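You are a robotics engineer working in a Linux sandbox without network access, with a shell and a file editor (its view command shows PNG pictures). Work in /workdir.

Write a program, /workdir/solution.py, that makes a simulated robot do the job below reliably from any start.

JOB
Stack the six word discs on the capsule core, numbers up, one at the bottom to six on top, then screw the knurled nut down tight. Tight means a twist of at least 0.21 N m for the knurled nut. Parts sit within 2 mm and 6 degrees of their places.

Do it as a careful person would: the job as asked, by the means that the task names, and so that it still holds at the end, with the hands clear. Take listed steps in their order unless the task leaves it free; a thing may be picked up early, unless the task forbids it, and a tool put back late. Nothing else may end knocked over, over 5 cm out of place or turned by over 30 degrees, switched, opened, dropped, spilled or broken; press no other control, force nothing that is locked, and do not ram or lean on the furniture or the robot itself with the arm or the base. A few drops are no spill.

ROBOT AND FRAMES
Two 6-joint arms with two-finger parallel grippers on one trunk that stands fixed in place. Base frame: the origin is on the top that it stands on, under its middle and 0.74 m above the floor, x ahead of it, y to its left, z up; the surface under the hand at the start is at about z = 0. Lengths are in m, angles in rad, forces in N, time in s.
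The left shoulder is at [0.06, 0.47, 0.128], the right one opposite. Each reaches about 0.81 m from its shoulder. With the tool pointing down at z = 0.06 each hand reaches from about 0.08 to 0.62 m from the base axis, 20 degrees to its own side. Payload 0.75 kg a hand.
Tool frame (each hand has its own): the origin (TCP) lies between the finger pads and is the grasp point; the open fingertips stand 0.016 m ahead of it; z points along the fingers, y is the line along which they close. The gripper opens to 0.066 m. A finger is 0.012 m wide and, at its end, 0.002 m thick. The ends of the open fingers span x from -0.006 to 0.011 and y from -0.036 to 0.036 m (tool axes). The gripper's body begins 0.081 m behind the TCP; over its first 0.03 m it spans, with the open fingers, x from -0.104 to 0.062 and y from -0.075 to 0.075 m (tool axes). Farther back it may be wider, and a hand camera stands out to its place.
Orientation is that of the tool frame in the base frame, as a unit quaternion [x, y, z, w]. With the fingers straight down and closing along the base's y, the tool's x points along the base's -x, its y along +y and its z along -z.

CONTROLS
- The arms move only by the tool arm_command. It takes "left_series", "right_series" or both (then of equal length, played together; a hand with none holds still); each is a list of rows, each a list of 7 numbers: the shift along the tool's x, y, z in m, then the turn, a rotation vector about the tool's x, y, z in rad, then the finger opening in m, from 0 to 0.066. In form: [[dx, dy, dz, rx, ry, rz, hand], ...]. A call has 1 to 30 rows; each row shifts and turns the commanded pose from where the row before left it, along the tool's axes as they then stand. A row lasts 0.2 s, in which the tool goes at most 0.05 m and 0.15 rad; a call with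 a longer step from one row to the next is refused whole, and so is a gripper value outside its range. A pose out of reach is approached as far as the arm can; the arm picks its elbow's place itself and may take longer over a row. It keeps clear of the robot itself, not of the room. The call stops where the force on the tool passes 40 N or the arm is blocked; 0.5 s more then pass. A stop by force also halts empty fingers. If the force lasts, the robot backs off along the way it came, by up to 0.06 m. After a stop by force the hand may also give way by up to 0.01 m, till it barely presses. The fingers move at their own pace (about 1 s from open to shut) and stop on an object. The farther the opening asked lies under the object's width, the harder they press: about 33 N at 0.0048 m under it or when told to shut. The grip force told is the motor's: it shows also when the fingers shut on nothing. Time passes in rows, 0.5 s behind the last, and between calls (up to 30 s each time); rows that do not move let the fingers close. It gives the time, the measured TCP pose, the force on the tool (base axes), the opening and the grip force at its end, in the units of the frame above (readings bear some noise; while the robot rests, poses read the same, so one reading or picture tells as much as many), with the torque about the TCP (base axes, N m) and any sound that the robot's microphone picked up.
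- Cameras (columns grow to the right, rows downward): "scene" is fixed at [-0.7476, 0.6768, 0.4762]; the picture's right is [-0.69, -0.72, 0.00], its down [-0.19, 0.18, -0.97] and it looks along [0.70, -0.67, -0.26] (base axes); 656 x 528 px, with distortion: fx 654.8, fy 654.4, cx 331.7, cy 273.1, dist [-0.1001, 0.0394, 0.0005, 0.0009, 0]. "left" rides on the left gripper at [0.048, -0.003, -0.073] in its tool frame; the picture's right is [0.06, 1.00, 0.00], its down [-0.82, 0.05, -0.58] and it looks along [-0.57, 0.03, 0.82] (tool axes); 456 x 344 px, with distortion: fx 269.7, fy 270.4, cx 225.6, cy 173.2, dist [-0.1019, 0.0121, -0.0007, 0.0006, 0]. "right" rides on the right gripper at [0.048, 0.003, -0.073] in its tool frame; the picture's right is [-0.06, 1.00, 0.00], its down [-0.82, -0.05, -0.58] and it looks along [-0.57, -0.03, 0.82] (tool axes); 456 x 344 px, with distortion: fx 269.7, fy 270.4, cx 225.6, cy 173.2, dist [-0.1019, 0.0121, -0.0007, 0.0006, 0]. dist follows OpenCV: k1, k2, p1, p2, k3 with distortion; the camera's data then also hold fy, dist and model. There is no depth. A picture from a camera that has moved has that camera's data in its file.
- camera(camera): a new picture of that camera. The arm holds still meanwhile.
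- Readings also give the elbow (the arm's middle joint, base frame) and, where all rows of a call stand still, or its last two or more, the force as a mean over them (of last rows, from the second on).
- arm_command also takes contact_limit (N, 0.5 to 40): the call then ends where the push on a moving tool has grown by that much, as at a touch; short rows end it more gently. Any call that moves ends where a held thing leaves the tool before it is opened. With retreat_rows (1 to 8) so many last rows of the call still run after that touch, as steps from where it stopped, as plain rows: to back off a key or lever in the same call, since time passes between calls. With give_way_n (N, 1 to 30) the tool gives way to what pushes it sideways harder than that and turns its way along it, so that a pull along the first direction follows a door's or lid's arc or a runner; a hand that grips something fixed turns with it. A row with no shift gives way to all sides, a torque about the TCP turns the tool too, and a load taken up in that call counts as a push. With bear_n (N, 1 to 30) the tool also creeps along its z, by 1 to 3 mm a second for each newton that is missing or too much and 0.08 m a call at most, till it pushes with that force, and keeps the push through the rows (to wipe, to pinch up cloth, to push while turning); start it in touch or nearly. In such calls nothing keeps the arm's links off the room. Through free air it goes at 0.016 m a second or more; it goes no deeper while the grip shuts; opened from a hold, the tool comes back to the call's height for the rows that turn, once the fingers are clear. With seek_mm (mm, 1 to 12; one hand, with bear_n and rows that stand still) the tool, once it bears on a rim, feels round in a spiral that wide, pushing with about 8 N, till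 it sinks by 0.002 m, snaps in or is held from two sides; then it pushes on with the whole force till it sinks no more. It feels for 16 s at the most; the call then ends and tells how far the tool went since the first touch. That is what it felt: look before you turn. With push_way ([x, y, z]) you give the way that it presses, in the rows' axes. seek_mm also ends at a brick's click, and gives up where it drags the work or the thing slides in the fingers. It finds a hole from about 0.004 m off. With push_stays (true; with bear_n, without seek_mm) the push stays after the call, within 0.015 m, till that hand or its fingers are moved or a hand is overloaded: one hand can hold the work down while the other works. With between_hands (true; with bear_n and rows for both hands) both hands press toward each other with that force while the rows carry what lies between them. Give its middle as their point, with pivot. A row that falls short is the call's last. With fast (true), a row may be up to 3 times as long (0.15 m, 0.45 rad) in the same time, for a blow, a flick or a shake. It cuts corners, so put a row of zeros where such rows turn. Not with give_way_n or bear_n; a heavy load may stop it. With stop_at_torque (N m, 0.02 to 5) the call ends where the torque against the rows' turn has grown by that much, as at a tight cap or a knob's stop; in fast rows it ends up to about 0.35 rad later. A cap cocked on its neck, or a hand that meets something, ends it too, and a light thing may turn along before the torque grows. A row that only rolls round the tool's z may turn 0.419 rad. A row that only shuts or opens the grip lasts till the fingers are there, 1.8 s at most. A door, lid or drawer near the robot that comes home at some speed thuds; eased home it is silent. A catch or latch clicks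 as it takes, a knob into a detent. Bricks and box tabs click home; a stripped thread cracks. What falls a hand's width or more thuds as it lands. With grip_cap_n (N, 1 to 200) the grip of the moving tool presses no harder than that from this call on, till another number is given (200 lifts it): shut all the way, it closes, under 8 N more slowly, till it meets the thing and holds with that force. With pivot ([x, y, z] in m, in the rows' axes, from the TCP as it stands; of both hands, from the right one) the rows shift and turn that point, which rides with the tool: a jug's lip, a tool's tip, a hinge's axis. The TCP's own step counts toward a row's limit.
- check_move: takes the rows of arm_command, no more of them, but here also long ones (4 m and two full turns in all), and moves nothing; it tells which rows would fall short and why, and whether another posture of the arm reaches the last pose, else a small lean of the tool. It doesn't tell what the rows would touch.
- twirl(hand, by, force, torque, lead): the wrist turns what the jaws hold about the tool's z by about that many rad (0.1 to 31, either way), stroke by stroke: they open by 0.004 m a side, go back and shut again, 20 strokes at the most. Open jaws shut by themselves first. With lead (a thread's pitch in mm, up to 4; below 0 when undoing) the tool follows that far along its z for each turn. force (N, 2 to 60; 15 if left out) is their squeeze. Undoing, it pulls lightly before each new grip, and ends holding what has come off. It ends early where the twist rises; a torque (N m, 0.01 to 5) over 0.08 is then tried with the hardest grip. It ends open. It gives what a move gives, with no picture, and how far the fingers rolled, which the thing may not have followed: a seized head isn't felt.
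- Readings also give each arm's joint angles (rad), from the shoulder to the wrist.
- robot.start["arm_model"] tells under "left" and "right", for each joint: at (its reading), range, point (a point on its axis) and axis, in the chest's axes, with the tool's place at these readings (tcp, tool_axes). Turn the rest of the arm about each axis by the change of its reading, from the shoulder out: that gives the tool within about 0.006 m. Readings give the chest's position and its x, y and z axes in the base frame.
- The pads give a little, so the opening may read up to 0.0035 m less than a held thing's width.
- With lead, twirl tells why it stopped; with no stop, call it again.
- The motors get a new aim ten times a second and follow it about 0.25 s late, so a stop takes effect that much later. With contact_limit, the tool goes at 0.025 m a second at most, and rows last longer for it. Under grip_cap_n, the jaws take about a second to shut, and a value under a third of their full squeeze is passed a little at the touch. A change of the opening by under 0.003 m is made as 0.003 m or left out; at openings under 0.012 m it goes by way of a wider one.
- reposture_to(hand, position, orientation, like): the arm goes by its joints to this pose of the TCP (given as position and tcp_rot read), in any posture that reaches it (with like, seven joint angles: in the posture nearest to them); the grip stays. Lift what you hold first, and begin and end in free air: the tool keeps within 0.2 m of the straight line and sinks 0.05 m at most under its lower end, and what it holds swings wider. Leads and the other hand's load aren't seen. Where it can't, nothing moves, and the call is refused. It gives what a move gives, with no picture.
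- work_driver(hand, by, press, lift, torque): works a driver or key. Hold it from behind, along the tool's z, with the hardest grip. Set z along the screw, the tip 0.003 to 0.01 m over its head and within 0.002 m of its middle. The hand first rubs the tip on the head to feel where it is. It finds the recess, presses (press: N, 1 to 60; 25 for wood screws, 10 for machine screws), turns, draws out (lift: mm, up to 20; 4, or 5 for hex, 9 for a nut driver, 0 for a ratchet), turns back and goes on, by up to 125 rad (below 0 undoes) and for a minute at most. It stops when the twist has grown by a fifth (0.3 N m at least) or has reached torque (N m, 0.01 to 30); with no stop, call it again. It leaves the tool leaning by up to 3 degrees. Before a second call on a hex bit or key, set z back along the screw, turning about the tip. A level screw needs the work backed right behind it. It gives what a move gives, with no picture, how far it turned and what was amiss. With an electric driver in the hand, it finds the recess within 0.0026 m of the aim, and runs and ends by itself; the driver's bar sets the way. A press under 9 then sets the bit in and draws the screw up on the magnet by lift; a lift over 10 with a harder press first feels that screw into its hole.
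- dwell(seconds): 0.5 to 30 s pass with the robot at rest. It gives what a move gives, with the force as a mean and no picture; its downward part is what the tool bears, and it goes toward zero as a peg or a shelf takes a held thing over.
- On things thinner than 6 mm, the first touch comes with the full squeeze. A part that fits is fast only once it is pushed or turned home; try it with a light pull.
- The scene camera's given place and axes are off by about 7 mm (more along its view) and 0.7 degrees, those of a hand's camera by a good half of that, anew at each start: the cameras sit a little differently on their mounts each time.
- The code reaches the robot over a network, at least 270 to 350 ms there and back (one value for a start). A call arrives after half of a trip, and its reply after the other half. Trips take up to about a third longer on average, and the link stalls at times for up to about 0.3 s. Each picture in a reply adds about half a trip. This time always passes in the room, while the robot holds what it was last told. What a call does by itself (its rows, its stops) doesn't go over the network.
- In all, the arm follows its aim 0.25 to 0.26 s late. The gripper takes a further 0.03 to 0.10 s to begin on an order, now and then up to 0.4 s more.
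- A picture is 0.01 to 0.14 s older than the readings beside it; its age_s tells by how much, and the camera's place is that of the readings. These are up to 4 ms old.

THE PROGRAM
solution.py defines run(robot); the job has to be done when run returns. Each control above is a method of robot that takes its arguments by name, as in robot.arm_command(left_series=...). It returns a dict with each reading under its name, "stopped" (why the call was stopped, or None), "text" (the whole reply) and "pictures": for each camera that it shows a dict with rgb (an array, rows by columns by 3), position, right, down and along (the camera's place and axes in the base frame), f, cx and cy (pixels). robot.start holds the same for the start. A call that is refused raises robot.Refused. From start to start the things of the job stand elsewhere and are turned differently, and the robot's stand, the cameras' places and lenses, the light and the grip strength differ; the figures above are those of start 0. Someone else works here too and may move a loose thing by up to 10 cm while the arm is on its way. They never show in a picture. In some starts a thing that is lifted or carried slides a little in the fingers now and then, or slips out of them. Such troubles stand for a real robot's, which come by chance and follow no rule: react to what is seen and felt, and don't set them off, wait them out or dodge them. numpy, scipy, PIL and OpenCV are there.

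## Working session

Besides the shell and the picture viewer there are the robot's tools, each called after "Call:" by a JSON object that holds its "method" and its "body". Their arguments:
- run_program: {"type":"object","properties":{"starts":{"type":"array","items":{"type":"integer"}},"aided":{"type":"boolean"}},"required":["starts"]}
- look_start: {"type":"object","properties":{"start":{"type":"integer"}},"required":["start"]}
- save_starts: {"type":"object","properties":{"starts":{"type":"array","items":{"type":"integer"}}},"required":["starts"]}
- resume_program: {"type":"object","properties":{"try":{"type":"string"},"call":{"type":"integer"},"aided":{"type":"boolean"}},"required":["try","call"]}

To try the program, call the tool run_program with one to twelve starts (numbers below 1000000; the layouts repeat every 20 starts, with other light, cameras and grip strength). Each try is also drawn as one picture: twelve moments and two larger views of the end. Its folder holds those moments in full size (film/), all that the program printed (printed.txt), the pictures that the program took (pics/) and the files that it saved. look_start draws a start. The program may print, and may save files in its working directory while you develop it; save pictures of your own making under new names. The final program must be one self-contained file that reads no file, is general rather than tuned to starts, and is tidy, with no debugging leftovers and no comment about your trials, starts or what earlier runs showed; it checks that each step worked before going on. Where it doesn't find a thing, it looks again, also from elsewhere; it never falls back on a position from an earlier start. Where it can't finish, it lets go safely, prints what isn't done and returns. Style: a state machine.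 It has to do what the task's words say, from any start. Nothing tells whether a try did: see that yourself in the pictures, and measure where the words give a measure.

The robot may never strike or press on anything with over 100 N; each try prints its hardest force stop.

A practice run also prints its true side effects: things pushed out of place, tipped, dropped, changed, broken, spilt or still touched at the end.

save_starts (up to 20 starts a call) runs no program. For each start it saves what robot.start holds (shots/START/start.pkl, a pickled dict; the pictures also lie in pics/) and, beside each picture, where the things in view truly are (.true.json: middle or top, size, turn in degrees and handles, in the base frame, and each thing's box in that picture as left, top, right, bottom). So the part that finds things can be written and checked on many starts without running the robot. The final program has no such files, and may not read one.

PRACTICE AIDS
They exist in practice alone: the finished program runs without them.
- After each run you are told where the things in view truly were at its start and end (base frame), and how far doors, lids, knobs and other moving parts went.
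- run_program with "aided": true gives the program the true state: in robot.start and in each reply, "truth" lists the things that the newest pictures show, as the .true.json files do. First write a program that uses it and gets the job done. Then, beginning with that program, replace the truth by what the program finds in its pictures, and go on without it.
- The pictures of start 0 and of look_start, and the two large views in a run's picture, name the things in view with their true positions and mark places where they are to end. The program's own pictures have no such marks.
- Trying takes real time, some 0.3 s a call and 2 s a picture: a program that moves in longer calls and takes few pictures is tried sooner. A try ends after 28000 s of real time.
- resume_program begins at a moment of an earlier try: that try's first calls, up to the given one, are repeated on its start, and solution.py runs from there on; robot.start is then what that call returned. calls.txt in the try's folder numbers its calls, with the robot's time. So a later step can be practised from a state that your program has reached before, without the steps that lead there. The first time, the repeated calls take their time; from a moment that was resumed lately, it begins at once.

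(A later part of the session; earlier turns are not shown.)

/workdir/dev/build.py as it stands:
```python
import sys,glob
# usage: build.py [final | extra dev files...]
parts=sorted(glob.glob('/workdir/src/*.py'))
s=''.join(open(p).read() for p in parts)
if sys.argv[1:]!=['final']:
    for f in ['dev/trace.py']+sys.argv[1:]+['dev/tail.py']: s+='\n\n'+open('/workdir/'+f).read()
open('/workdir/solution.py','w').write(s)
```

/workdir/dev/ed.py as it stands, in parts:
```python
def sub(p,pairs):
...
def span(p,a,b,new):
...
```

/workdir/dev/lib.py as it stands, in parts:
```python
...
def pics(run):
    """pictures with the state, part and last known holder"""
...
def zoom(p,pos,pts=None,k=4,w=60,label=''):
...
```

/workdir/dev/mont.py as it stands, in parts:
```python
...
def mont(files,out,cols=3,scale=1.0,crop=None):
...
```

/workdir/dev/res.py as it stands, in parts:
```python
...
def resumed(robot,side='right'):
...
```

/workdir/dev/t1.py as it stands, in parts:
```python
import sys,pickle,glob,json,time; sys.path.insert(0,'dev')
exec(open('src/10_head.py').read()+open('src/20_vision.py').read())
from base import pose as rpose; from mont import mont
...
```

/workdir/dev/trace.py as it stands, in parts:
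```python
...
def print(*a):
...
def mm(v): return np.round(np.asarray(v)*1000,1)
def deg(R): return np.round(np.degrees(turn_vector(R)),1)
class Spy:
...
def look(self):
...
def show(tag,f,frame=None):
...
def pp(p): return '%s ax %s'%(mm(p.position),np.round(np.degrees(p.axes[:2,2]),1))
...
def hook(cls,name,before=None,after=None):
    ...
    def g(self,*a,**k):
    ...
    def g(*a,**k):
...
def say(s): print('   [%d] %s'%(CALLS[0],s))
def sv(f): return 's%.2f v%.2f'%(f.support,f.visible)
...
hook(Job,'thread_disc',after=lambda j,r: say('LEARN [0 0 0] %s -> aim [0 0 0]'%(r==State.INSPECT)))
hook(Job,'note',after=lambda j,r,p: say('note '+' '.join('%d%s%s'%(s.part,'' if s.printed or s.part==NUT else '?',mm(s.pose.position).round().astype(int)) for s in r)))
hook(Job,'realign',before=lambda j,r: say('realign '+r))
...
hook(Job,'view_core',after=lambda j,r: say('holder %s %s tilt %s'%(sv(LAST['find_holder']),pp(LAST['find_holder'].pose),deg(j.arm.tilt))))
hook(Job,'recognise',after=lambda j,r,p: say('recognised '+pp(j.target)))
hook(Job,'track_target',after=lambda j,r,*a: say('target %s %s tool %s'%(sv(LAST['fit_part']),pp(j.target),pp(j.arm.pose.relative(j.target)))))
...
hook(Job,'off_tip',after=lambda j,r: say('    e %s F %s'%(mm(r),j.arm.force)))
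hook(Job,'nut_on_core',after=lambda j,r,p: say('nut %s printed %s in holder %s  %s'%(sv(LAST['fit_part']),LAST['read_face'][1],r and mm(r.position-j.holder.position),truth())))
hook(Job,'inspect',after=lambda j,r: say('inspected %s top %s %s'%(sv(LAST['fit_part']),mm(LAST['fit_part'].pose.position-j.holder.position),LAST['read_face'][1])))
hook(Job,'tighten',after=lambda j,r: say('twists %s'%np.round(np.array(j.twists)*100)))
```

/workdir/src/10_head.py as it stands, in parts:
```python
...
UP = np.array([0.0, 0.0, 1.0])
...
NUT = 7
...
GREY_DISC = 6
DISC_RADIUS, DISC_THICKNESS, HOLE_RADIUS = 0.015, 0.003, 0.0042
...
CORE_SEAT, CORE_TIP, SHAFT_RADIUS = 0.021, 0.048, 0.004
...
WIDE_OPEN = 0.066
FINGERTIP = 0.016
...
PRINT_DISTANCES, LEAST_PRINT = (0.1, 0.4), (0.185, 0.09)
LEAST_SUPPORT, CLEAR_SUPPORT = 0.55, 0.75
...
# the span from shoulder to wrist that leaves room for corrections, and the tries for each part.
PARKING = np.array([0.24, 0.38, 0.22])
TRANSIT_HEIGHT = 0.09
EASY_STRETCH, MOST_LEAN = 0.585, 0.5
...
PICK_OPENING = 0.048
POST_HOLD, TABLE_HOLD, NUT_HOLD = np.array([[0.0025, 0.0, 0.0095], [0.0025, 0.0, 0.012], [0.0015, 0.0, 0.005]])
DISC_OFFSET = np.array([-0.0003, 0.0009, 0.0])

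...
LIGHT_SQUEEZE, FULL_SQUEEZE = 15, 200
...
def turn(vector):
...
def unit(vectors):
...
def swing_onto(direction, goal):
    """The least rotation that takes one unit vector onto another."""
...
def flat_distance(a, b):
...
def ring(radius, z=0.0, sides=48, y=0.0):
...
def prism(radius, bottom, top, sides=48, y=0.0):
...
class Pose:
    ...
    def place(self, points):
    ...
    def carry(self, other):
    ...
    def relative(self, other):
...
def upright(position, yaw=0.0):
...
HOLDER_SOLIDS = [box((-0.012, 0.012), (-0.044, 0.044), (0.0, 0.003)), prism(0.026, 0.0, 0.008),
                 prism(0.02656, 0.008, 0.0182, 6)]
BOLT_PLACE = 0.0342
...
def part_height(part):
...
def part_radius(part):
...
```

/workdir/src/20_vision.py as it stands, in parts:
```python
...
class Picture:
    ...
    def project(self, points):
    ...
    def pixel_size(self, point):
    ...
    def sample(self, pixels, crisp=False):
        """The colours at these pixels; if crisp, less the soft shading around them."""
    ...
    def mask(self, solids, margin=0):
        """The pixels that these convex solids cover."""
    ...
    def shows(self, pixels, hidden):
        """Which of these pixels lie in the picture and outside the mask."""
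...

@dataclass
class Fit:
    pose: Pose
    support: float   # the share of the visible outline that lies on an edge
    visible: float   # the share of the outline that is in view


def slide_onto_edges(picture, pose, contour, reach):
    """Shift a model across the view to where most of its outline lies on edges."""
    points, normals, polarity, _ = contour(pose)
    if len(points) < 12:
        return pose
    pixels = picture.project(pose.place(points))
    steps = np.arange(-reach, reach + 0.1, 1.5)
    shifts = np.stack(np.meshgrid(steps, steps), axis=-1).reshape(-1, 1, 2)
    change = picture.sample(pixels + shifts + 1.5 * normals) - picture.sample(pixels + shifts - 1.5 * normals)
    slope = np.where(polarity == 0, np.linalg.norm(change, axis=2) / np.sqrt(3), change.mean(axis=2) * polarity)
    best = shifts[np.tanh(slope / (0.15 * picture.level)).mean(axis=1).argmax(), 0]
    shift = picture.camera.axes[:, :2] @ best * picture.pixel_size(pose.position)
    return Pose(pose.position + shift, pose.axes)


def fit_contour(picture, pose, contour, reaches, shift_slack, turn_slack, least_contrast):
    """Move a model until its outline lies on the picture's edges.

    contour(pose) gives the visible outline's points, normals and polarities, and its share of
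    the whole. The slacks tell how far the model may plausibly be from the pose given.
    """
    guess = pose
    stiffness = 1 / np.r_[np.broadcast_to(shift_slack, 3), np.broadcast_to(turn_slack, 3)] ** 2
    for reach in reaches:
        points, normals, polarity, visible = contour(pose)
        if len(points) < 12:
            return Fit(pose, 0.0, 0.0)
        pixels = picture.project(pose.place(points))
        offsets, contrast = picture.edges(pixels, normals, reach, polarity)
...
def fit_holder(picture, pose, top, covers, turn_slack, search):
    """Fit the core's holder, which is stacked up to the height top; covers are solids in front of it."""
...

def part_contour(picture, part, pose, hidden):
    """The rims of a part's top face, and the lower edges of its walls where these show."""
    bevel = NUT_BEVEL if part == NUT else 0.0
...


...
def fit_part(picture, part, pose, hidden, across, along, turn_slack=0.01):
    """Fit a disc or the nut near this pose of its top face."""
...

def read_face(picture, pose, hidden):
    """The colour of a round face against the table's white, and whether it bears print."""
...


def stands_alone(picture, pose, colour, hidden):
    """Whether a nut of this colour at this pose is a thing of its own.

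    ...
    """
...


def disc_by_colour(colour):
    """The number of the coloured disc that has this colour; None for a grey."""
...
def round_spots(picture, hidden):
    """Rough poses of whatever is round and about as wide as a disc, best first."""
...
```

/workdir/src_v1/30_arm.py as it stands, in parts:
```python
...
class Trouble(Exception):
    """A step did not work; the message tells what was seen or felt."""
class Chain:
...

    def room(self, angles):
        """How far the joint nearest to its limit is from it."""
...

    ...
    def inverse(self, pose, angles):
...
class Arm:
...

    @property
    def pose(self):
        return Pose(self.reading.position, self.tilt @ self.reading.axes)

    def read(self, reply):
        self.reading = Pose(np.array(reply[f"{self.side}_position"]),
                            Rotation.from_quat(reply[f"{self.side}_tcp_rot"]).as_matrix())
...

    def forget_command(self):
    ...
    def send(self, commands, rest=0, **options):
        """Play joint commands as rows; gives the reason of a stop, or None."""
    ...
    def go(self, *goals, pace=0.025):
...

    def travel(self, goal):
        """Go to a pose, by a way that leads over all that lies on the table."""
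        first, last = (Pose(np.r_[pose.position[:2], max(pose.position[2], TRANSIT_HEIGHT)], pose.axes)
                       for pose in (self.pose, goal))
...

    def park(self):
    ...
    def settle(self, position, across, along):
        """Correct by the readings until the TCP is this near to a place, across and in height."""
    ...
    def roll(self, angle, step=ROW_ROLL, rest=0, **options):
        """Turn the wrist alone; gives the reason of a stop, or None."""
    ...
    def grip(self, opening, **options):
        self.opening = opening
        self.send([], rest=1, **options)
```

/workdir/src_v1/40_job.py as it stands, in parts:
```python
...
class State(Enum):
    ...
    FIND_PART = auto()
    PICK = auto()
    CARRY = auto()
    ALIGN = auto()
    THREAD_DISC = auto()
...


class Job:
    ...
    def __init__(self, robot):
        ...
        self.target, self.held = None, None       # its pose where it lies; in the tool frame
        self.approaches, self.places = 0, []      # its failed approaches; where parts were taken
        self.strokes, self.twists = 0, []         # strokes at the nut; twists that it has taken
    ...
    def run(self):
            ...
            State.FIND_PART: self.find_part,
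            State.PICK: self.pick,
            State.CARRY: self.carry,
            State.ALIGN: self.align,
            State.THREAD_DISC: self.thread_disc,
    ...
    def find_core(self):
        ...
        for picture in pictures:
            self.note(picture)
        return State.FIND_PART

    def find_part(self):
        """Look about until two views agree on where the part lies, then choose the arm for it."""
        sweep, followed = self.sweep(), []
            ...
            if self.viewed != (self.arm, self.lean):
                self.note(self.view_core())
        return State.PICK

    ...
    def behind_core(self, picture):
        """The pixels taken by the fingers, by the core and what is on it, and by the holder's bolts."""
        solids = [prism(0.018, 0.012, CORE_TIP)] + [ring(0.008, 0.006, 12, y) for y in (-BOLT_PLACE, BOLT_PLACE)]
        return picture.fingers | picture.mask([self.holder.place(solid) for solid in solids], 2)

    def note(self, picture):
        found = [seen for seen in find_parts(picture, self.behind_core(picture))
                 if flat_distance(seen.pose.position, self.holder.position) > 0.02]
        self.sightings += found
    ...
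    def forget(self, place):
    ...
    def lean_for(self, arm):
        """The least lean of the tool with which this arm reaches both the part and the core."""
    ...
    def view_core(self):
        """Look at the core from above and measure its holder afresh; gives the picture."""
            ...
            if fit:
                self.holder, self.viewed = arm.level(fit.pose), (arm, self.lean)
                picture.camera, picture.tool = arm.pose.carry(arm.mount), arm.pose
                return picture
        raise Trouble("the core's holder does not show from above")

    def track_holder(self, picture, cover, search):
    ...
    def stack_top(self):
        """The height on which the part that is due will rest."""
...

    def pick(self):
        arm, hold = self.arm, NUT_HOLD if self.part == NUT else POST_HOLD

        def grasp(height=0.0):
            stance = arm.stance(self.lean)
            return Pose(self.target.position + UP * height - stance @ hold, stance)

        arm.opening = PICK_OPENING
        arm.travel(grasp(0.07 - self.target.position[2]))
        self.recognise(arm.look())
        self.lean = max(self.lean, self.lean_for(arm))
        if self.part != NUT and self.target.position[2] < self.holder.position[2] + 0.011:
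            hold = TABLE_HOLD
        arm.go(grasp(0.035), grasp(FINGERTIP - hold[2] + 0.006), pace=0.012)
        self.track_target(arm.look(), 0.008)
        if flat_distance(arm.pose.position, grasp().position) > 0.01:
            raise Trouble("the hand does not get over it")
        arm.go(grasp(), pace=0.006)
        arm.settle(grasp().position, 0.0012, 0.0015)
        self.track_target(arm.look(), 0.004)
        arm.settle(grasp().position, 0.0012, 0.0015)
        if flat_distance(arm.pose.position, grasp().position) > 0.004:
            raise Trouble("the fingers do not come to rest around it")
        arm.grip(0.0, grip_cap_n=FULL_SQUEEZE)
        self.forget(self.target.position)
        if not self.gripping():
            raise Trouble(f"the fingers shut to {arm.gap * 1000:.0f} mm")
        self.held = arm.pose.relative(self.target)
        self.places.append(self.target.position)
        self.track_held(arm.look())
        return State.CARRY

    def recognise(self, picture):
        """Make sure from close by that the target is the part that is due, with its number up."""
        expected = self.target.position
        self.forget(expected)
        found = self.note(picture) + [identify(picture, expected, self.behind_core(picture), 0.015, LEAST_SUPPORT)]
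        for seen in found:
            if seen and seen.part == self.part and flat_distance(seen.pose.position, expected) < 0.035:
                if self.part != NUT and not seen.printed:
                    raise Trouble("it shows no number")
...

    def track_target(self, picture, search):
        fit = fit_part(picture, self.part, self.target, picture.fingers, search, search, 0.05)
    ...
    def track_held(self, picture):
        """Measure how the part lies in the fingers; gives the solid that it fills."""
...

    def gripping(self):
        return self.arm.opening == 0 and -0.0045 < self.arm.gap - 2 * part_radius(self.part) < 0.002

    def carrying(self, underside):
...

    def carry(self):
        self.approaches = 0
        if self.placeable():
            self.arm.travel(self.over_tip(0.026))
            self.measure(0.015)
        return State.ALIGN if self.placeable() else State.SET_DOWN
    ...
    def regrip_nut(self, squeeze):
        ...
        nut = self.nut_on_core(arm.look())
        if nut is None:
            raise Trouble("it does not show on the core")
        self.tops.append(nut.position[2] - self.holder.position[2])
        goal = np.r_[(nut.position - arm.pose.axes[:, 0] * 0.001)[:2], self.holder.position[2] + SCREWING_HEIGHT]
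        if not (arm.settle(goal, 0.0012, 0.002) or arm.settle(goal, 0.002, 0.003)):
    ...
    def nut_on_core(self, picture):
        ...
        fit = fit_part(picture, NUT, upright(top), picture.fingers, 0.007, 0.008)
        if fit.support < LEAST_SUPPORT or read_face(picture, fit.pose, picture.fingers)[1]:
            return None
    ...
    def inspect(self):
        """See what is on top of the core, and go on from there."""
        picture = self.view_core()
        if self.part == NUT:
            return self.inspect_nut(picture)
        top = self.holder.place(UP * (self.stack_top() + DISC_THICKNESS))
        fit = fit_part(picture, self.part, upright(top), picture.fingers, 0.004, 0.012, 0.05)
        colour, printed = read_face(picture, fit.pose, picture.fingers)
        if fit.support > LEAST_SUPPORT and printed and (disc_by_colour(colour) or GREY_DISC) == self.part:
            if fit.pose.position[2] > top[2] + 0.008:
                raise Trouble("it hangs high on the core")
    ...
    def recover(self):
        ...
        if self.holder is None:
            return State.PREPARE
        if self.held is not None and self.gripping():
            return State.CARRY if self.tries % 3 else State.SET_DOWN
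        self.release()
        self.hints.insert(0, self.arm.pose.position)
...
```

View /workdir/dev/m.png

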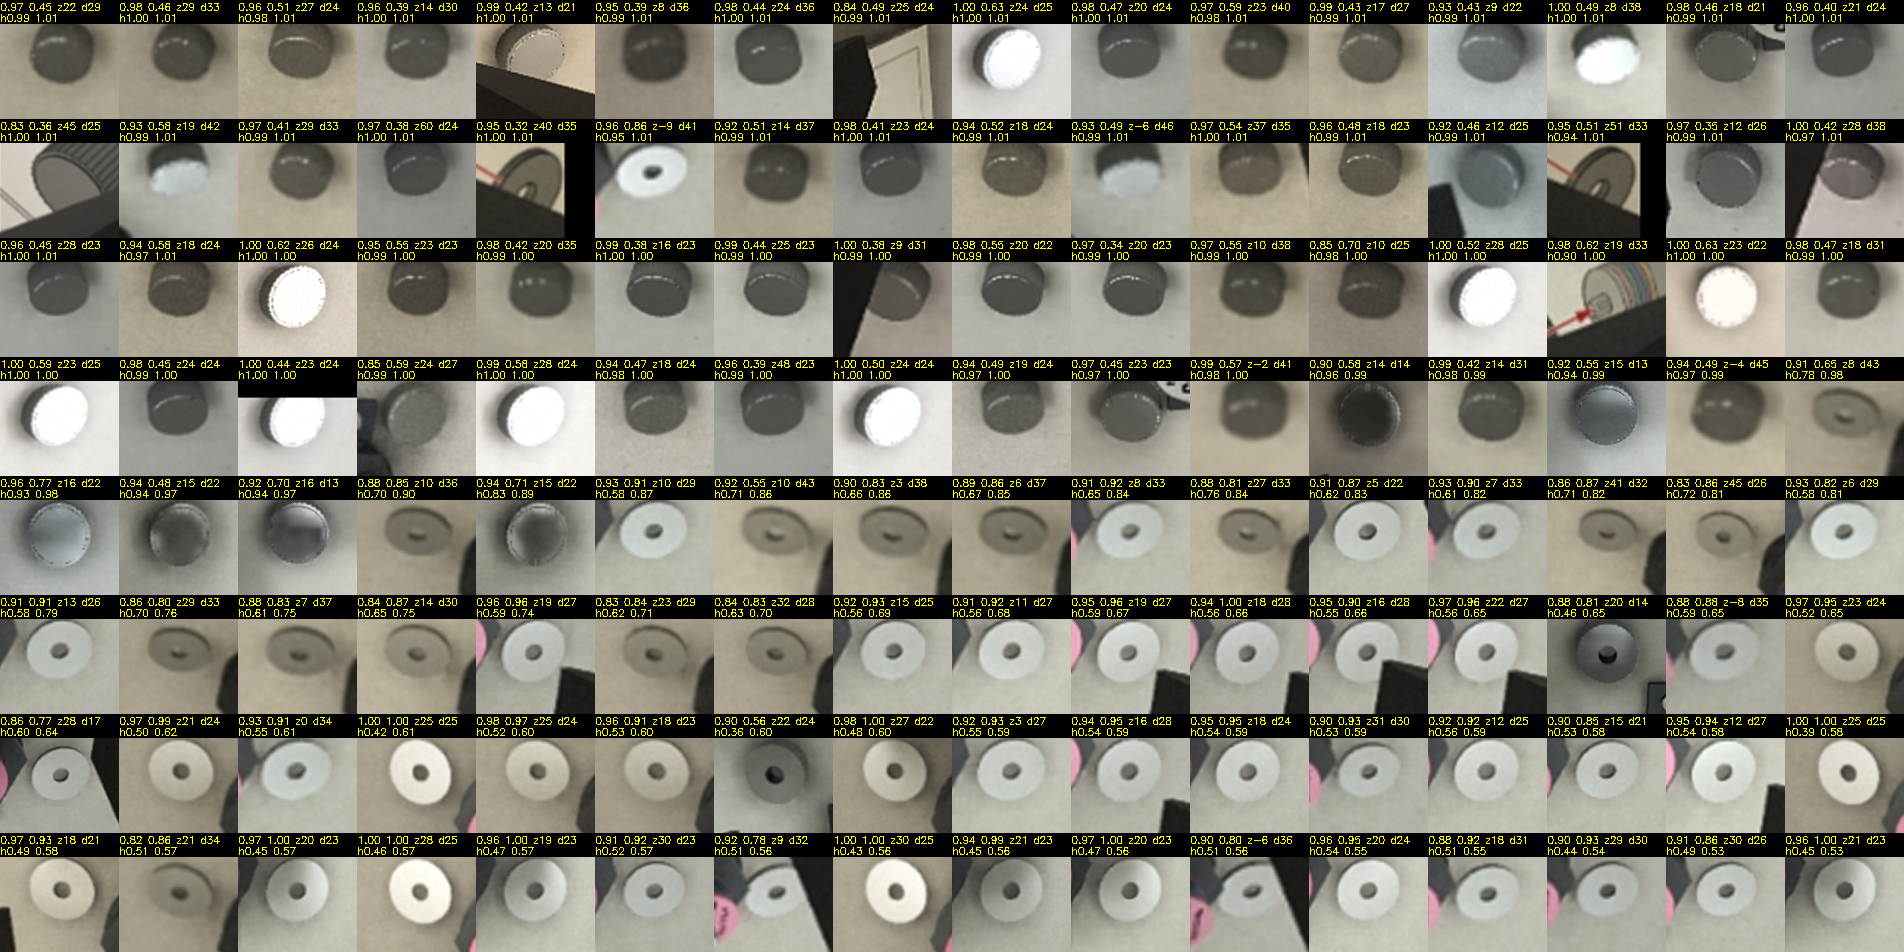

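```bash
cd /workdir && cat > /tmp/e1.py <<'E'
exec(open('dev/ed.py').read())
sub('src/10_head.py',[
("DISC_OFFSET = np.array([-0.0003, 0.0009, 0.0])","DISC_OFFSET = np.array([-0.00015, 0.0009, 0.0])"),
("PARKING = np.array([0.24, 0.38, 0.22])\n","PARKING, MEETING = np.array([0.24, 0.38, 0.22]), np.array([0.16, 0.0, 0.17])\n"),
])
sub('src/20_vision.py',[
('''def part_contour(picture''','''def plumb_holder(picture, pose, top):
    """Refit the holder, taking its lean from the top disc of a stack of this height; None if that does not show."""
    middle, pivot, eye = pose.place(UP * top), pose.place(UP * 0.008), picture.camera.position
    disc = fit_part(picture, GREY_DISC, Pose(middle, pose.axes), behind_shaft(picture, pose, top), 0.005, 0.003)
    sight = disc.pose.position - eye
    swing = swing_onto(pose.axes[:, 2], unit(eye + sight * (middle - eye)[2] / sight[2] - pivot))
    fit = fit_holder(picture, Pose(pivot + swing @ (pose.position - pivot), swing @ pose.axes), top, [],
                     (0.015, 0.015, 0.1), 0.0)
    return fit.pose if min(disc.support, fit.support) > LEAST_SUPPORT else None


def behind_shaft(picture, holder, top):
    """The pixels taken by the fingers and by the core's shaft above this height."""
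    return picture.fingers | picture.mask([holder.place(prism(SHAFT_RADIUS, top, CORE_TIP, 12))], 2)


def part_contour(picture'''),
])
span('src/20_vision.py','def read_face(','def stands_alone(','''@dataclass
class Face:
    colour: np.ndarray   # against the table's white
    printed: bool
    holed: bool


def read_face(picture, pose, hidden):
    """What the round face at this pose looks like."""
    pixels = picture.project(pose.place(np.array([ring(radius) for radius in np.linspace(0.0058, 0.0118, 6)])))
    seen = picture.shows(pixels, hidden)
    if seen.mean() < 0.2:
        return Face(np.zeros(3), False, False)
    colours = picture.sample(pixels) / picture.white
    shade = colours.mean(axis=2)
    middle = (picture.sample(picture.project(pose.place(ring(0.0022)))) / picture.white).mean(axis=1)
    detail = np.abs(shade - (np.roll(shade, 3, axis=1) + np.roll(shade, -3, axis=1)) / 2)
    chroma = np.ptp(colours[seen], axis=1)
    colour = np.median(colours[seen][chroma >= np.median(chroma)], axis=0)
    least = np.interp(np.linalg.norm(pose.position - picture.camera.position), PRINT_DISTANCES, LEAST_PRINT)
    return Face(colour, bool(np.percentile(detail[seen], 80) > least * max(colour.mean(), 0.05)),
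                bool(np.mean(middle < 0.75 * shade[0]) > 0.5))


''')
span('src/20_vision.py','@dataclass\nclass Sighting',None,'''@dataclass
class Sighting:
    part: int
    pose: Pose
    overturned: bool
    eye: np.ndarray


def identify(picture, point, hidden, across, due, nut_support):
    """The disc or nut whose top face lies about this far across the view from a point, or None.

    A plain grey face with a hole is the underside of the nut once that is due, and of the grey disc before.
    """
    eye = picture.camera.position
    depth = 0.17 * np.linalg.norm(point - eye)
    fit = fit_part(picture, GREY_DISC, upright(point), hidden, across, depth)
    face = read_face(picture, fit.pose, hidden)
    grey_disc = fit.support > 0.7 and (face.printed or (face.holed and due != NUT))
    part = disc_by_colour(face.colour) or (GREY_DISC if grey_disc else NUT)
    if part == NUT:
        fit = fit_part(picture, NUT, upright(point), hidden, max(across, 0.008), depth)
        face = read_face(picture, fit.pose, hidden)
        if fit.support < nut_support or face.printed or not stands_alone(picture, fit.pose, face.colour, hidden):
            return None
    underside = fit.pose.position[2] - part_height(part)
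    if fit.support < LEAST_SUPPORT or fit.visible < 0.6 or face.colour.max() < 0.15 or not -0.02 < underside < 0.045:
        return None
    return Sighting(part, fit.pose, face.holed if part == NUT else not face.printed, eye)


def find_parts(picture, hidden, due):
    """Sightings of the discs and the nut that the picture shows."""
    found = [identify(picture, point, hidden, 0.002, due, 0.82) for point in round_spots(picture, hidden)]
    return [sighting for sighting in found if sighting]
''')
sub('src/30_arm.py',[
('''    def room(self, angles):''','''    def readings(self, angles):
        """These angles as the robot lists them."""
        readings = np.zeros(7)
        readings[self.driven] = angles * self.signs
        return readings.tolist()

    def room(self, angles):'''),
('''    def read(self, reply):''','''    @property
    def sideways(self):
        """Whether the wrist is bent up, as it is with the fingers level."""
        return self.angles[4] < 0

    def read(self, reply):'''),
('''    def travel(self, goal):
        """Go to a pose, by a way that leads over all that lies on the table."""
''','''    def bend_wrist(self, goal, bend):
        """Go by the joints to a pose, with the wrist bent down (1) or up (-1)."""
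        goal = Pose(goal.position, self.tilt.T @ goal.axes)
        angles = self.chain.inverse(goal, np.r_[self.angles[:3], 0.0, bend, 0.0])
        reply = self.robot.reposture_to(hand=self.side, position=goal.position.tolist(),
                                        orientation=Rotation.from_matrix(goal.axes).as_quat().tolist(),
                                        like=self.chain.readings(angles))
        self.read(reply)
        self.forget_command()
        if reply["stopped"]:
            raise Trouble(reply["stopped"])

    def beside_meeting(self):
        """The pose from which the hand turns sideways to meet the other, and to which it turns back."""
        return Pose(MEETING + [0, 0.2 * self.outward, 0.03], self.stance())

    def turn_sideways(self, goal):
        self.travel(self.beside_meeting())
        self.bend_wrist(goal, -1)

    def travel(self, goal):
        """Go to a pose with the fingers down, by a way that leads over all that lies on the table."""
        if self.sideways:
            self.go(Pose(self.pose.place(-UP * 0.06), self.pose.axes), pace=0.012)
            self.bend_wrist(self.beside_meeting(), 1)
'''),
])
sub('src/40_job.py',[
("    PICK = auto()\n","    PICK = auto()\n    TURN_OVER = auto()\n"),
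("            State.PICK: self.pick,\n","            State.PICK: self.pick,\n            State.TURN_OVER: self.turn_over,\n"),
("        self.approaches, self.places","        self.overturned = False                   # whether its underside is up\n        self.approaches, self.places"),
("                self.note(self.view_core())\n","                self.take_stock(self.view_core())\n"),
('''        """The pixels taken by the fingers, by the core and what is on it, and by the holder's bolts."""
        solids = [prism(0.018, 0.012, CORE_TIP)] + [ring(0.008, 0.006, 12, y) for y in (-BOLT_PLACE, BOLT_PLACE)]
''','''        """The pixels taken by the fingers, by the holder, and by the core and what is on it."""
        solids = HOLDER_SOLIDS + [prism(0.018, 0.012, CORE_TIP)]
'''),
("find_parts(picture, self.behind_core(picture))\n","find_parts(picture, self.behind_core(picture), self.part)\n"),
('''                self.holder, self.viewed = arm.level(fit.pose), (arm, self.lean)
                picture.camera, picture.tool = arm.pose.carry(arm.mount), arm.pose
                return picture
        raise Trouble("the core's holder does not show from above")
''','''                self.level(picture, fit.pose)
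                return picture
        raise Trouble("the core's holder does not show from above")

    def level(self, picture, holder):
        """Learn the hand's lean from the holder as this picture shows it."""
        arm = self.arm
        self.holder, self.viewed = arm.level(holder), (arm, self.lean)
        picture.camera, picture.tool = arm.pose.carry(arm.mount), arm.pose

    def plumb(self, picture):
        """Let the top of the stack tell the holder's lean, as the stack hides ever more of the holder."""
        holder = self.part > 1 and plumb_holder(picture, self.holder, self.stack_top())
        if holder:
            self.level(picture, holder)
'''),
("                self.take_stock(self.view_core())\n","                picture = self.view_core()\n                self.plumb(picture)\n                self.note(picture)\n"),
("read_face(picture, fit.pose, picture.fingers)[1]:","read_face(picture, fit.pose, picture.fingers).printed:"),
('''        fit = fit_part(picture, self.part, upright(top), picture.fingers, 0.004, 0.012, 0.05)
        colour, printed = read_face(picture, fit.pose, picture.fingers)
        if fit.support > LEAST_SUPPORT and printed and (disc_by_colour(colour) or GREY_DISC) == self.part:
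''','''        hidden = behind_shaft(picture, self.holder, self.stack_top() + DISC_THICKNESS)
        fit = fit_part(picture, self.part, upright(top), hidden, 0.004, 0.012, 0.05)
        face = read_face(picture, fit.pose, hidden)
        if fit.support > LEAST_SUPPORT and face.printed and (disc_by_colour(face.colour) or GREY_DISC) == self.part:
'''),
('''        else:
            self.note(picture)
        return State.FIND_PART
''','''        else:
            self.note(picture)
        self.plumb(picture)
        return State.FIND_PART
'''),
('''        if nut is None:
            self.note(picture)
''','''        if nut is None:
            self.plumb(picture)
            self.note(picture)
'''),
('''            return State.PREPARE
        if self.held''','''            return State.PREPARE
        self.part_hands()
        if self.held'''),
('''        try:
            if self.held is not None and self.gripping():
''','''        try:
            self.part_hands()
            if self.held is not None and self.gripping():
'''),
('''    def carry(self):
        self.approaches = 0
''','''    def carry(self):
        self.approaches = 0
        if self.overturned:
            return State.TURN_OVER
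'''),
('''    def gripping(self):
        return self.arm.opening == 0 and -0.0045 < self.arm.gap - 2 * part_radius(self.part) < 0.002
''','''    def gripping(self):
        return self.arm.grips(self.part)
'''),
])
sub('src/30_arm.py',[('''        self.send([], rest=1, **options)''','''        self.send([], rest=1, **options)

    def grips(self, part):
        return self.opening == 0 and -0.0045 < self.gap - 2 * part_radius(part) < 0.002''')])
span('src/40_job.py','    def pick(self):','    def track_target(','''    def pick(self):
        arm, hold = self.arm, NUT_HOLD if self.part == NUT else POST_HOLD
        arm.opening = PICK_OPENING
        arm.travel(self.grasp(arm.stance(self.lean), hold, UP * (0.07 - self.target.position[2])))
        self.recognise(arm.look())
        self.lean = max(self.lean, self.lean_for(arm))
        if self.part != NUT and self.target.position[2] < self.holder.position[2] + 0.011:
            hold = TABLE_HOLD
        self.take(arm, arm.stance(self.lean), hold, UP)
        self.held = arm.pose.relative(self.target)
        self.places.append(self.target.position)
        self.track_held(arm.look())
        return State.CARRY

    def grasp(self, stance, hold, offset=0.0):
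        """The tool's pose with the target at this place in the fingers, or so far off it."""
        return Pose(self.target.position + offset - stance @ hold, stance)

    def take(self, arm, stance, hold, way):
        """Steer the open fingers around the target by sight, coming from this direction, and shut them."""
        def grasp(distance=0.0):
            return self.grasp(stance, hold, way * distance)

        def aside():
            return np.linalg.norm(np.cross(arm.pose.position - grasp().position, way))

        arm.go(grasp(0.035), grasp(FINGERTIP - hold[2] + 0.006), pace=0.012)
        self.track_target(arm.look(), 0.008)
        if aside() > 0.01:
            raise Trouble("the hand does not get in line with it")
        arm.go(grasp(), pace=0.006)
        arm.settle(grasp().position, 0.0012, 0.0015)
        self.track_target(arm.look(), 0.004)
        arm.settle(grasp().position, 0.0012, 0.0015)
        if aside() > 0.004:
            raise Trouble("the fingers do not come to rest around it")
        arm.grip(0.0, grip_cap_n=FULL_SQUEEZE)
        self.forget(self.target.position)
        if not arm.grips(self.part):
            raise Trouble(f"the fingers shut to {arm.gap * 1000:.0f} mm")

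    def recognise(self, picture):
        """Make sure from close by that the target is the part that is due, and see which side is up."""
        expected = self.target.position
        self.forget(expected)
        nearest = identify(picture, expected, self.behind_core(picture), 0.015, self.part, LEAST_SUPPORT)
        for seen in self.note(picture) + [nearest]:
            if seen and seen.part == self.part and flat_distance(seen.pose.position, expected) < 0.035:
                self.target, self.overturned = seen.pose, seen.overturned
                return
        self.refuted.append(expected)
        raise Trouble("it does not show where it was seen before")

    def turn_over(self):
        """Hold the part out sideways, and let the other hand take it from its other side."""
        giver, taker = self.arm, self.arms[self.arm is self.arms[0]]
        hold = NUT_HOLD if self.part == NUT else POST_HOLD
        giver.turn_sideways(Pose(MEETING, giver.stance(np.pi / 2)))
        self.track_held(giver.look())
        shown = giver.pose.carry(self.held)
        self.target = shown.carry(Pose(-UP * part_height(self.part), np.diag([1.0, -1.0, -1.0])))
        stance = taker.stance(np.pi / 2) @ turn(UP * taker.outward * np.pi / 2)
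        taker.opening = PICK_OPENING
        taker.turn_sideways(self.grasp(stance, hold, self.target.axes[:, 2] * 0.07))
        for distance in (0.05, 0.035):
            stance = swing_onto(-stance[:, 2], self.target.axes[:, 2]) @ stance
            taker.go(self.grasp(stance, hold, -stance[:, 2] * distance), pace=0.012)
            self.track_target(taker.look(), 0.4 * distance)
        self.take(taker, stance, hold, -stance[:, 2])
        self.arm, self.lean, self.overturned = taker, 0.0, False
        self.held = taker.pose.relative(self.target)
        self.part_hands()
        taker.travel(taker.beside_meeting())
        self.track_held(taker.look())
        return State.SET_DOWN

    def part_hands(self):
        """Open the hand that has met the working one, and draw it away."""
        for arm in self.arms:
            if arm is not self.arm and arm.sideways:
                arm.grip(WIDE_OPEN)
                arm.park()

''')
sub('dev/trace.py',[
("'' if s.printed or s.part==NUT else '?'","'?' if s.overturned else ''"),
("LAST['read_face'][1],r and","LAST['read_face'].printed,r and"),
("j.holder.position),LAST['read_face'][1])))","j.holder.position),LAST['read_face'].printed)))\nhook(Job,'plumb',before=lambda j,p: LAST.update(t0=j.arm.tilt),after=lambda j,r,p: j.part>1 and say('plumb disc %s holder %s change %s tilt %s'%(sv(LAST['fit_part']),sv(LAST['fit_holder']),deg(j.arm.tilt@LAST['t0'].T),deg(j.arm.tilt))))\nhook(Arm,'bend_wrist',after=lambda a,r,g,b: say('bent %s q %s err %s %s'%(a.side,np.round(a.angles*57.3),mm(a.pose.position-g.position),deg(a.pose.axes@g.axes.T))))"),
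("hook(Job,'inspect',after=","hook(Job,'inspect',after="),
("'recognised '+pp(j.target)","'recognised '+pp(j.target)+' overturned %s'%j.overturned"),
])
E
python /tmp/e1.py && python - <<'E'
import numpy as np
from scipy.spatial.transform import Rotation as R
for o in(1,-1):
    st=R.from_rotvec([0,0,-o*np.pi/2]).as_matrix()@R.from_rotvec([0,-np.pi/2,0]).as_matrix()@np.diag([-1.,1,-1])
    print(np.round(st@R.from_rotvec([0,0,o*np.pi/2]).as_matrix(),1))
E
cat > dev/p14.py <<'E'
def run(robot):
    j=resumed(robot); a=j.arm
    j.prepare=lambda: State.RECOVER
    j.run()
E
python dev/mkres.py 026_start101 308 && python dev/build.py dev/res.py dev/p14.py
```

```text
[[ 1.  0.  0.]
 [ 0. -0. -1.]
 [-0.  1. -0.]]
[[ 1. -0.  0.]
 [-0. -0.  1.]
 [-0. -1. -0.]]
```

```bash
cd /workdir && sed -i 's/turn(UP \* taker.outward \* np.pi \/ 2)/turn(UP * -taker.outward * np.pi \/ 2)/' src/40_job.py && python dev/build.py dev/res.py dev/p14.py
```

```text
(no output)
```

Call:
{"method": "resume_program", "body": {"try": "026_start101", "call": 308, "aided": true}}

```text
start 101: the program ran to its end; ended at 541 s after 85 calls; force stops 0; side effects: none; picture: runs/030_start101/film.png
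truly, at the start (base frame, m): word disc middle [0.22, 0.176, 0.019], turned -85.0 degrees; word disc middle [0.267, 0.105, 0.019], turned -103.0 degrees; word disc middle [0.231, 0.234, 0.019], turned -94.0 degrees; word disc middle [0.29, 0.223, 0.019], turned -121.0 degrees; word disc middle [0.208, 0.117, 0.019], turned -76.0 degrees; word disc middle [0.279, 0.164, 0.019], turned -112.0 degrees; knurled nut middle [0.269, -0.144, 0.007], turned 97.0 degrees; capsule core middle [0.285, -0.05, 0.028], turned -90.0 degrees; disc stand middle [0.249, 0.17, 0.01], turned -101.0 degrees; capsule leaflet middle [0.519, -0.158, 0.133], turned -82.0 degrees
truly, at the end (base frame, m): 
TURN_OVER, the knurled nut: it found no way there; nothing moved
TURN_OVER, the knurled nut: it found no way there; nothing moved
TURN_OVER, the knurled nut: it found no way there; nothing moved
TURN_OVER, the knurled nut: it found no way there; nothing moved
TURN_OVER, the knurled nut: it found no way there; nothing moved
TURN_OVER, the knurled nut: it found no way there; nothing moved
TURN_OVER, the knurled nut: it found no way there; nothing moved
Not done: screwing the knurled nut down tight
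```

```bash
cd /workdir && cut -c1-220 runs/030_start101/trace.txt | head -70; tail -60 runs/030_start101/calls.txt | cut -c1-300 | head -12
```

```text
== RECOVER part 7 [2] t None cpu 1
   [3] grip 66 gap 66.1 force 0.1 at [ 273.  -133.9   93.4]
== INSPECT part 7 [3] t 407.5 cpu 1
   [4] r -> [288.8 -82.9 110. ] err [-1.5  0.4 -3.9] [-0.4  0.3 -0. ] F [-3.2 -5.2 -1.6] gap 66.1
   [5] holder s0.87 v0.67 [289.3 -52.7   1.2] ax [0.  0.5] tilt [ 1.  -0.5 -0. ]
   [5] nut s0.98 v1.00 printed True in holder None  disc [284 -50  38] y-105 t0 | nut [ 318 -113    7] y163 t180 | core [285 -50  28] y-90 t0
   [5] plumb disc s0.78 v0.71 holder s0.90 v0.78 change [ 0.7  1.6 -0. ] tilt [ 1.7  1.1 -0. ]
   [5] note 
   [5] inspected s0.59 v1.00 top [114.9 -25.7  13.1] True
== FIND_PART part 7 [5] t 409.4 cpu 2
   [6] r -> [ 260.  -203.9  170. ] err [ 0.2 -2.6  1.2] [-0.  -0.1  0.1] F [ 3.   4.  -0.4] gap 66.1
   [7] note 7?[ 318 -123   26]
   [8] r -> [ 260.  -133.9  170. ] err [-1.7  0.1  3.2] [ 0.1 -0.3  0.1] F [-3.1 -5.9 -1.7] gap 66.1
   [9] note 7?[ 317 -118   22] 3[446 -78  25]
   [9] arm right lean 0.00 target [ 316.6 -118.2   21.6]
== PICK part 7 [9] t 416.0 cpu 3
   [10] r -> [ 316.6 -116.7   75. ] err [ 3.7 -1.  -3.2] [-0.  -0.1 -0.2] F [ 0.7 -0.1  2.4] gap 48.1
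   [11] note 7?[ 319 -115   21]
   [11] recognised [ 318.7 -115.3   21. ] ax [0. 0.] overturned True
   [12] r -> [ 318.7 -113.8   43. ] err [-0.5 -0.5 -0.1] [-0.1  0.1  0.6] F [-0.1  1.   1.9] gap 48.1
   [13] target s0.69 v1.00 [ 319.1 -115.3   18.6] ax [0. 0.] tool [ 0.9 -1.  24.3] ax [0.1 0.1]
   [14] r -> [ 319.1 -113.8   23.6] err [-1.8  1.9  0.3] [ 0.3 -0.1 -0.2] F [1.  1.2 2.9] gap 48.1
   [16] settle True miss [-0.7 -0.1 -0.9] F [-0.1 -1.9  1.5]
   [17] target s0.74 v1.00 [ 318.9 -115.2   18.3] ax [0. 0.] tool [ 1.3 -0.5  4.4] ax [-0. -0.]
   [17] settle True miss [-0.5 -0.2 -0.6] F [-0.1 -1.9  1.5]
   [18] grip 0 gap 26.4 force 33.2 at [ 318.8 -114.6   21.8]
   [19] held s0.78 v0.67 [0.5 0.3 3.5] ax [0.1 0.2]
== CARRY part 7 [19] t 430.2 cpu 4
== TURN_OVER part 7 [19] t 430.2 cpu 4
   [20] r -> [ 160. -200.  200.] err [-3.8 -0.6 -0.3] [ 0.  -0.  -0.3] F [2.4 4.9 0. ] gap 26.4
TURN_OVER, the knurled nut: it found no way there; nothing moved
== RECOVER part 7 [20] t 434.9 cpu 4
== CARRY part 7 [20] t 434.9 cpu 4
== TURN_OVER part 7 [20] t 434.9 cpu 4
   [21] r -> [ 160. -200.  200.] err [ 1.3 -1.4 -0.6] [-0.   0.1  0.3] F [-1.9 -4.5 -2.7] gap 26.4
TURN_OVER, the knurled nut: it found no way there; nothing moved
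== RECOVER part 7 [21] t 436.6 cpu 4
== CARRY part 7 [21] t 436.6 cpu 4
== TURN_OVER part 7 [21] t 436.6 cpu 4
   [22] r -> [ 160. -200.  200.] err [0.3 2.4 0. ] [ 0.1  0.1 -0.2] F [-2.  -4.4 -3.4] gap 26.4
TURN_OVER, the knurled nut: it found no way there; nothing moved
== RECOVER part 7 [22] t 438.4 cpu 4
== SET_DOWN part 7 [22] t 438.4 cpu 4
   [23] r -> [200.3 -59.5  39.4] err [ 0.9  1.1 -0.5] [ 0.2 -0.  -0. ] F [0.4 1.  1.1] gap 26.4
   [24] r -> [200.3 -59.5  23.4] err [-0.1  0.1  0.9] [ 0.   0.2 -0.2] F [0.  0.2 2.2] gap 26.4
   [25] settle False miss [-0.2  0.3  2.6] F [-0.3 -1.   9. ]
   [26] grip 66 gap 66.1 force 0.0 at [200. -59.  22.]
== FIND_PART part 7 [26] t 448.0 cpu 4
   [27] r -> [ 200. -130.  170.] err [-0.6 -0.  -0.4] [-0.   0.2  0.6] F [ 1.5  5.1 -1.1] gap 66.1
   [28] note 7?[202 -61  24]
   [29] r -> [200. -60. 170.] err [-0.2  2.3 -2.6] [ 0.  -0.  -0.3] F [-1.8 -7.1 -2.8] gap 66.1
   [30] note 
   [31] r -> [220. -30. 200.] err [ 0.1 -1.4  1.7] [ 0.1 -0.1  0.1] F [-2.8 -7.5 -3.6] gap 66.1
   [32] note 6[196 -54  -8]
   [33] r -> [ 220. -120.  200.] err [-0.4 -0.8 -0.5] [0.1 0.1 0.1] F [2.7 7.6 2.1] gap 66.1
   [34] note 3[446 -81  26]
   [35] r -> [ 220. -210.  200.] err [ 0.6  2.3 -0.4] [ 0.3  0.4 -0.2] F [3.2 5.4 1.5] gap 66.1
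   [36] note 7?[205 -64  25]
   [36] arm right lean 0.00 target [205.  -64.3  25. ]
== PICK part 7 [36] t 463.7 cpu 7
   [37] r -> [205.  -62.8  75. ] err [ 0.4 -1.2  1.4] [-0.7 -0.6  0.1] F [0.4 1.4 2.1] gap 48.1
   [38] note 
   [38] recognised [200.4 -59.6  21.5] ax [0. 0.] overturned True
   [39] r -> [200.4 -58.1  43.5] err [-3.1 -1.6 -1.1] [0.1 0.4 0.1] F [0.1 1.6 2.9] gap 48.1
   [40] target s0.61 v1.00 [200.  -59.1  17.8] ax [0. 0.] tool [-0.5 -2.8 24.6] ax [-0.1  0.4]
   [41] r -> [200.  -57.6  22.8] err [2.8 0.2 0.2] [ 0.1 -0.2  0.5] F [0.6 0.4 2.4] gap 48.1
   [45] settle True miss [-0.2  0.2  1. ] F [-1.7 -4.7  0.1]
   [46] target s0.64 v1.00 [200.3 -59.4  17.9] ax [0. 0.] tool [ 1.9 -0.5  5.9] ax [ 0.4 -0.1]
   [46] settle True miss [-0.5  0.5  0.9] F [-1.7 -4.7  0.1]
   [47] grip 0 gap 26.4 force 33.1 at [200.5 -57.3  24.2]
327 430.6 s camera
328 434.9 s arm_command
329 436.6 s arm_command
330 438.4 s arm_command
331 442.6 s arm_command
332 444.5 s arm_command
333 445.5 s arm_command
334 448.0 s arm_command
335 451.2 s arm_command
336 451.6 s camera
337 454.3 s arm_command
338 454.6 s camera
```

```bash
cd /workdir && python - <<'E'
exec(open('/workdir/dev/lib.py').read())
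ims=[]
for p in pics('030_start101'):
    t=[t for t in p.truth or [] if 'nut' in t['name']]
    if t and p.call in(7,9,11,13,17,19,28,30,32,38,40,46):
        c=np.array(t[0]['centre'])+UP*.007; k=float(np.clip(p.pixel_size(c)*5000,1,8)); ims.append(zoom(p,c,None,k=k,w=150/k)[:299,:299])
mont(ims,'dev/m.png',6,1)
E
```

```text
(no output)
```

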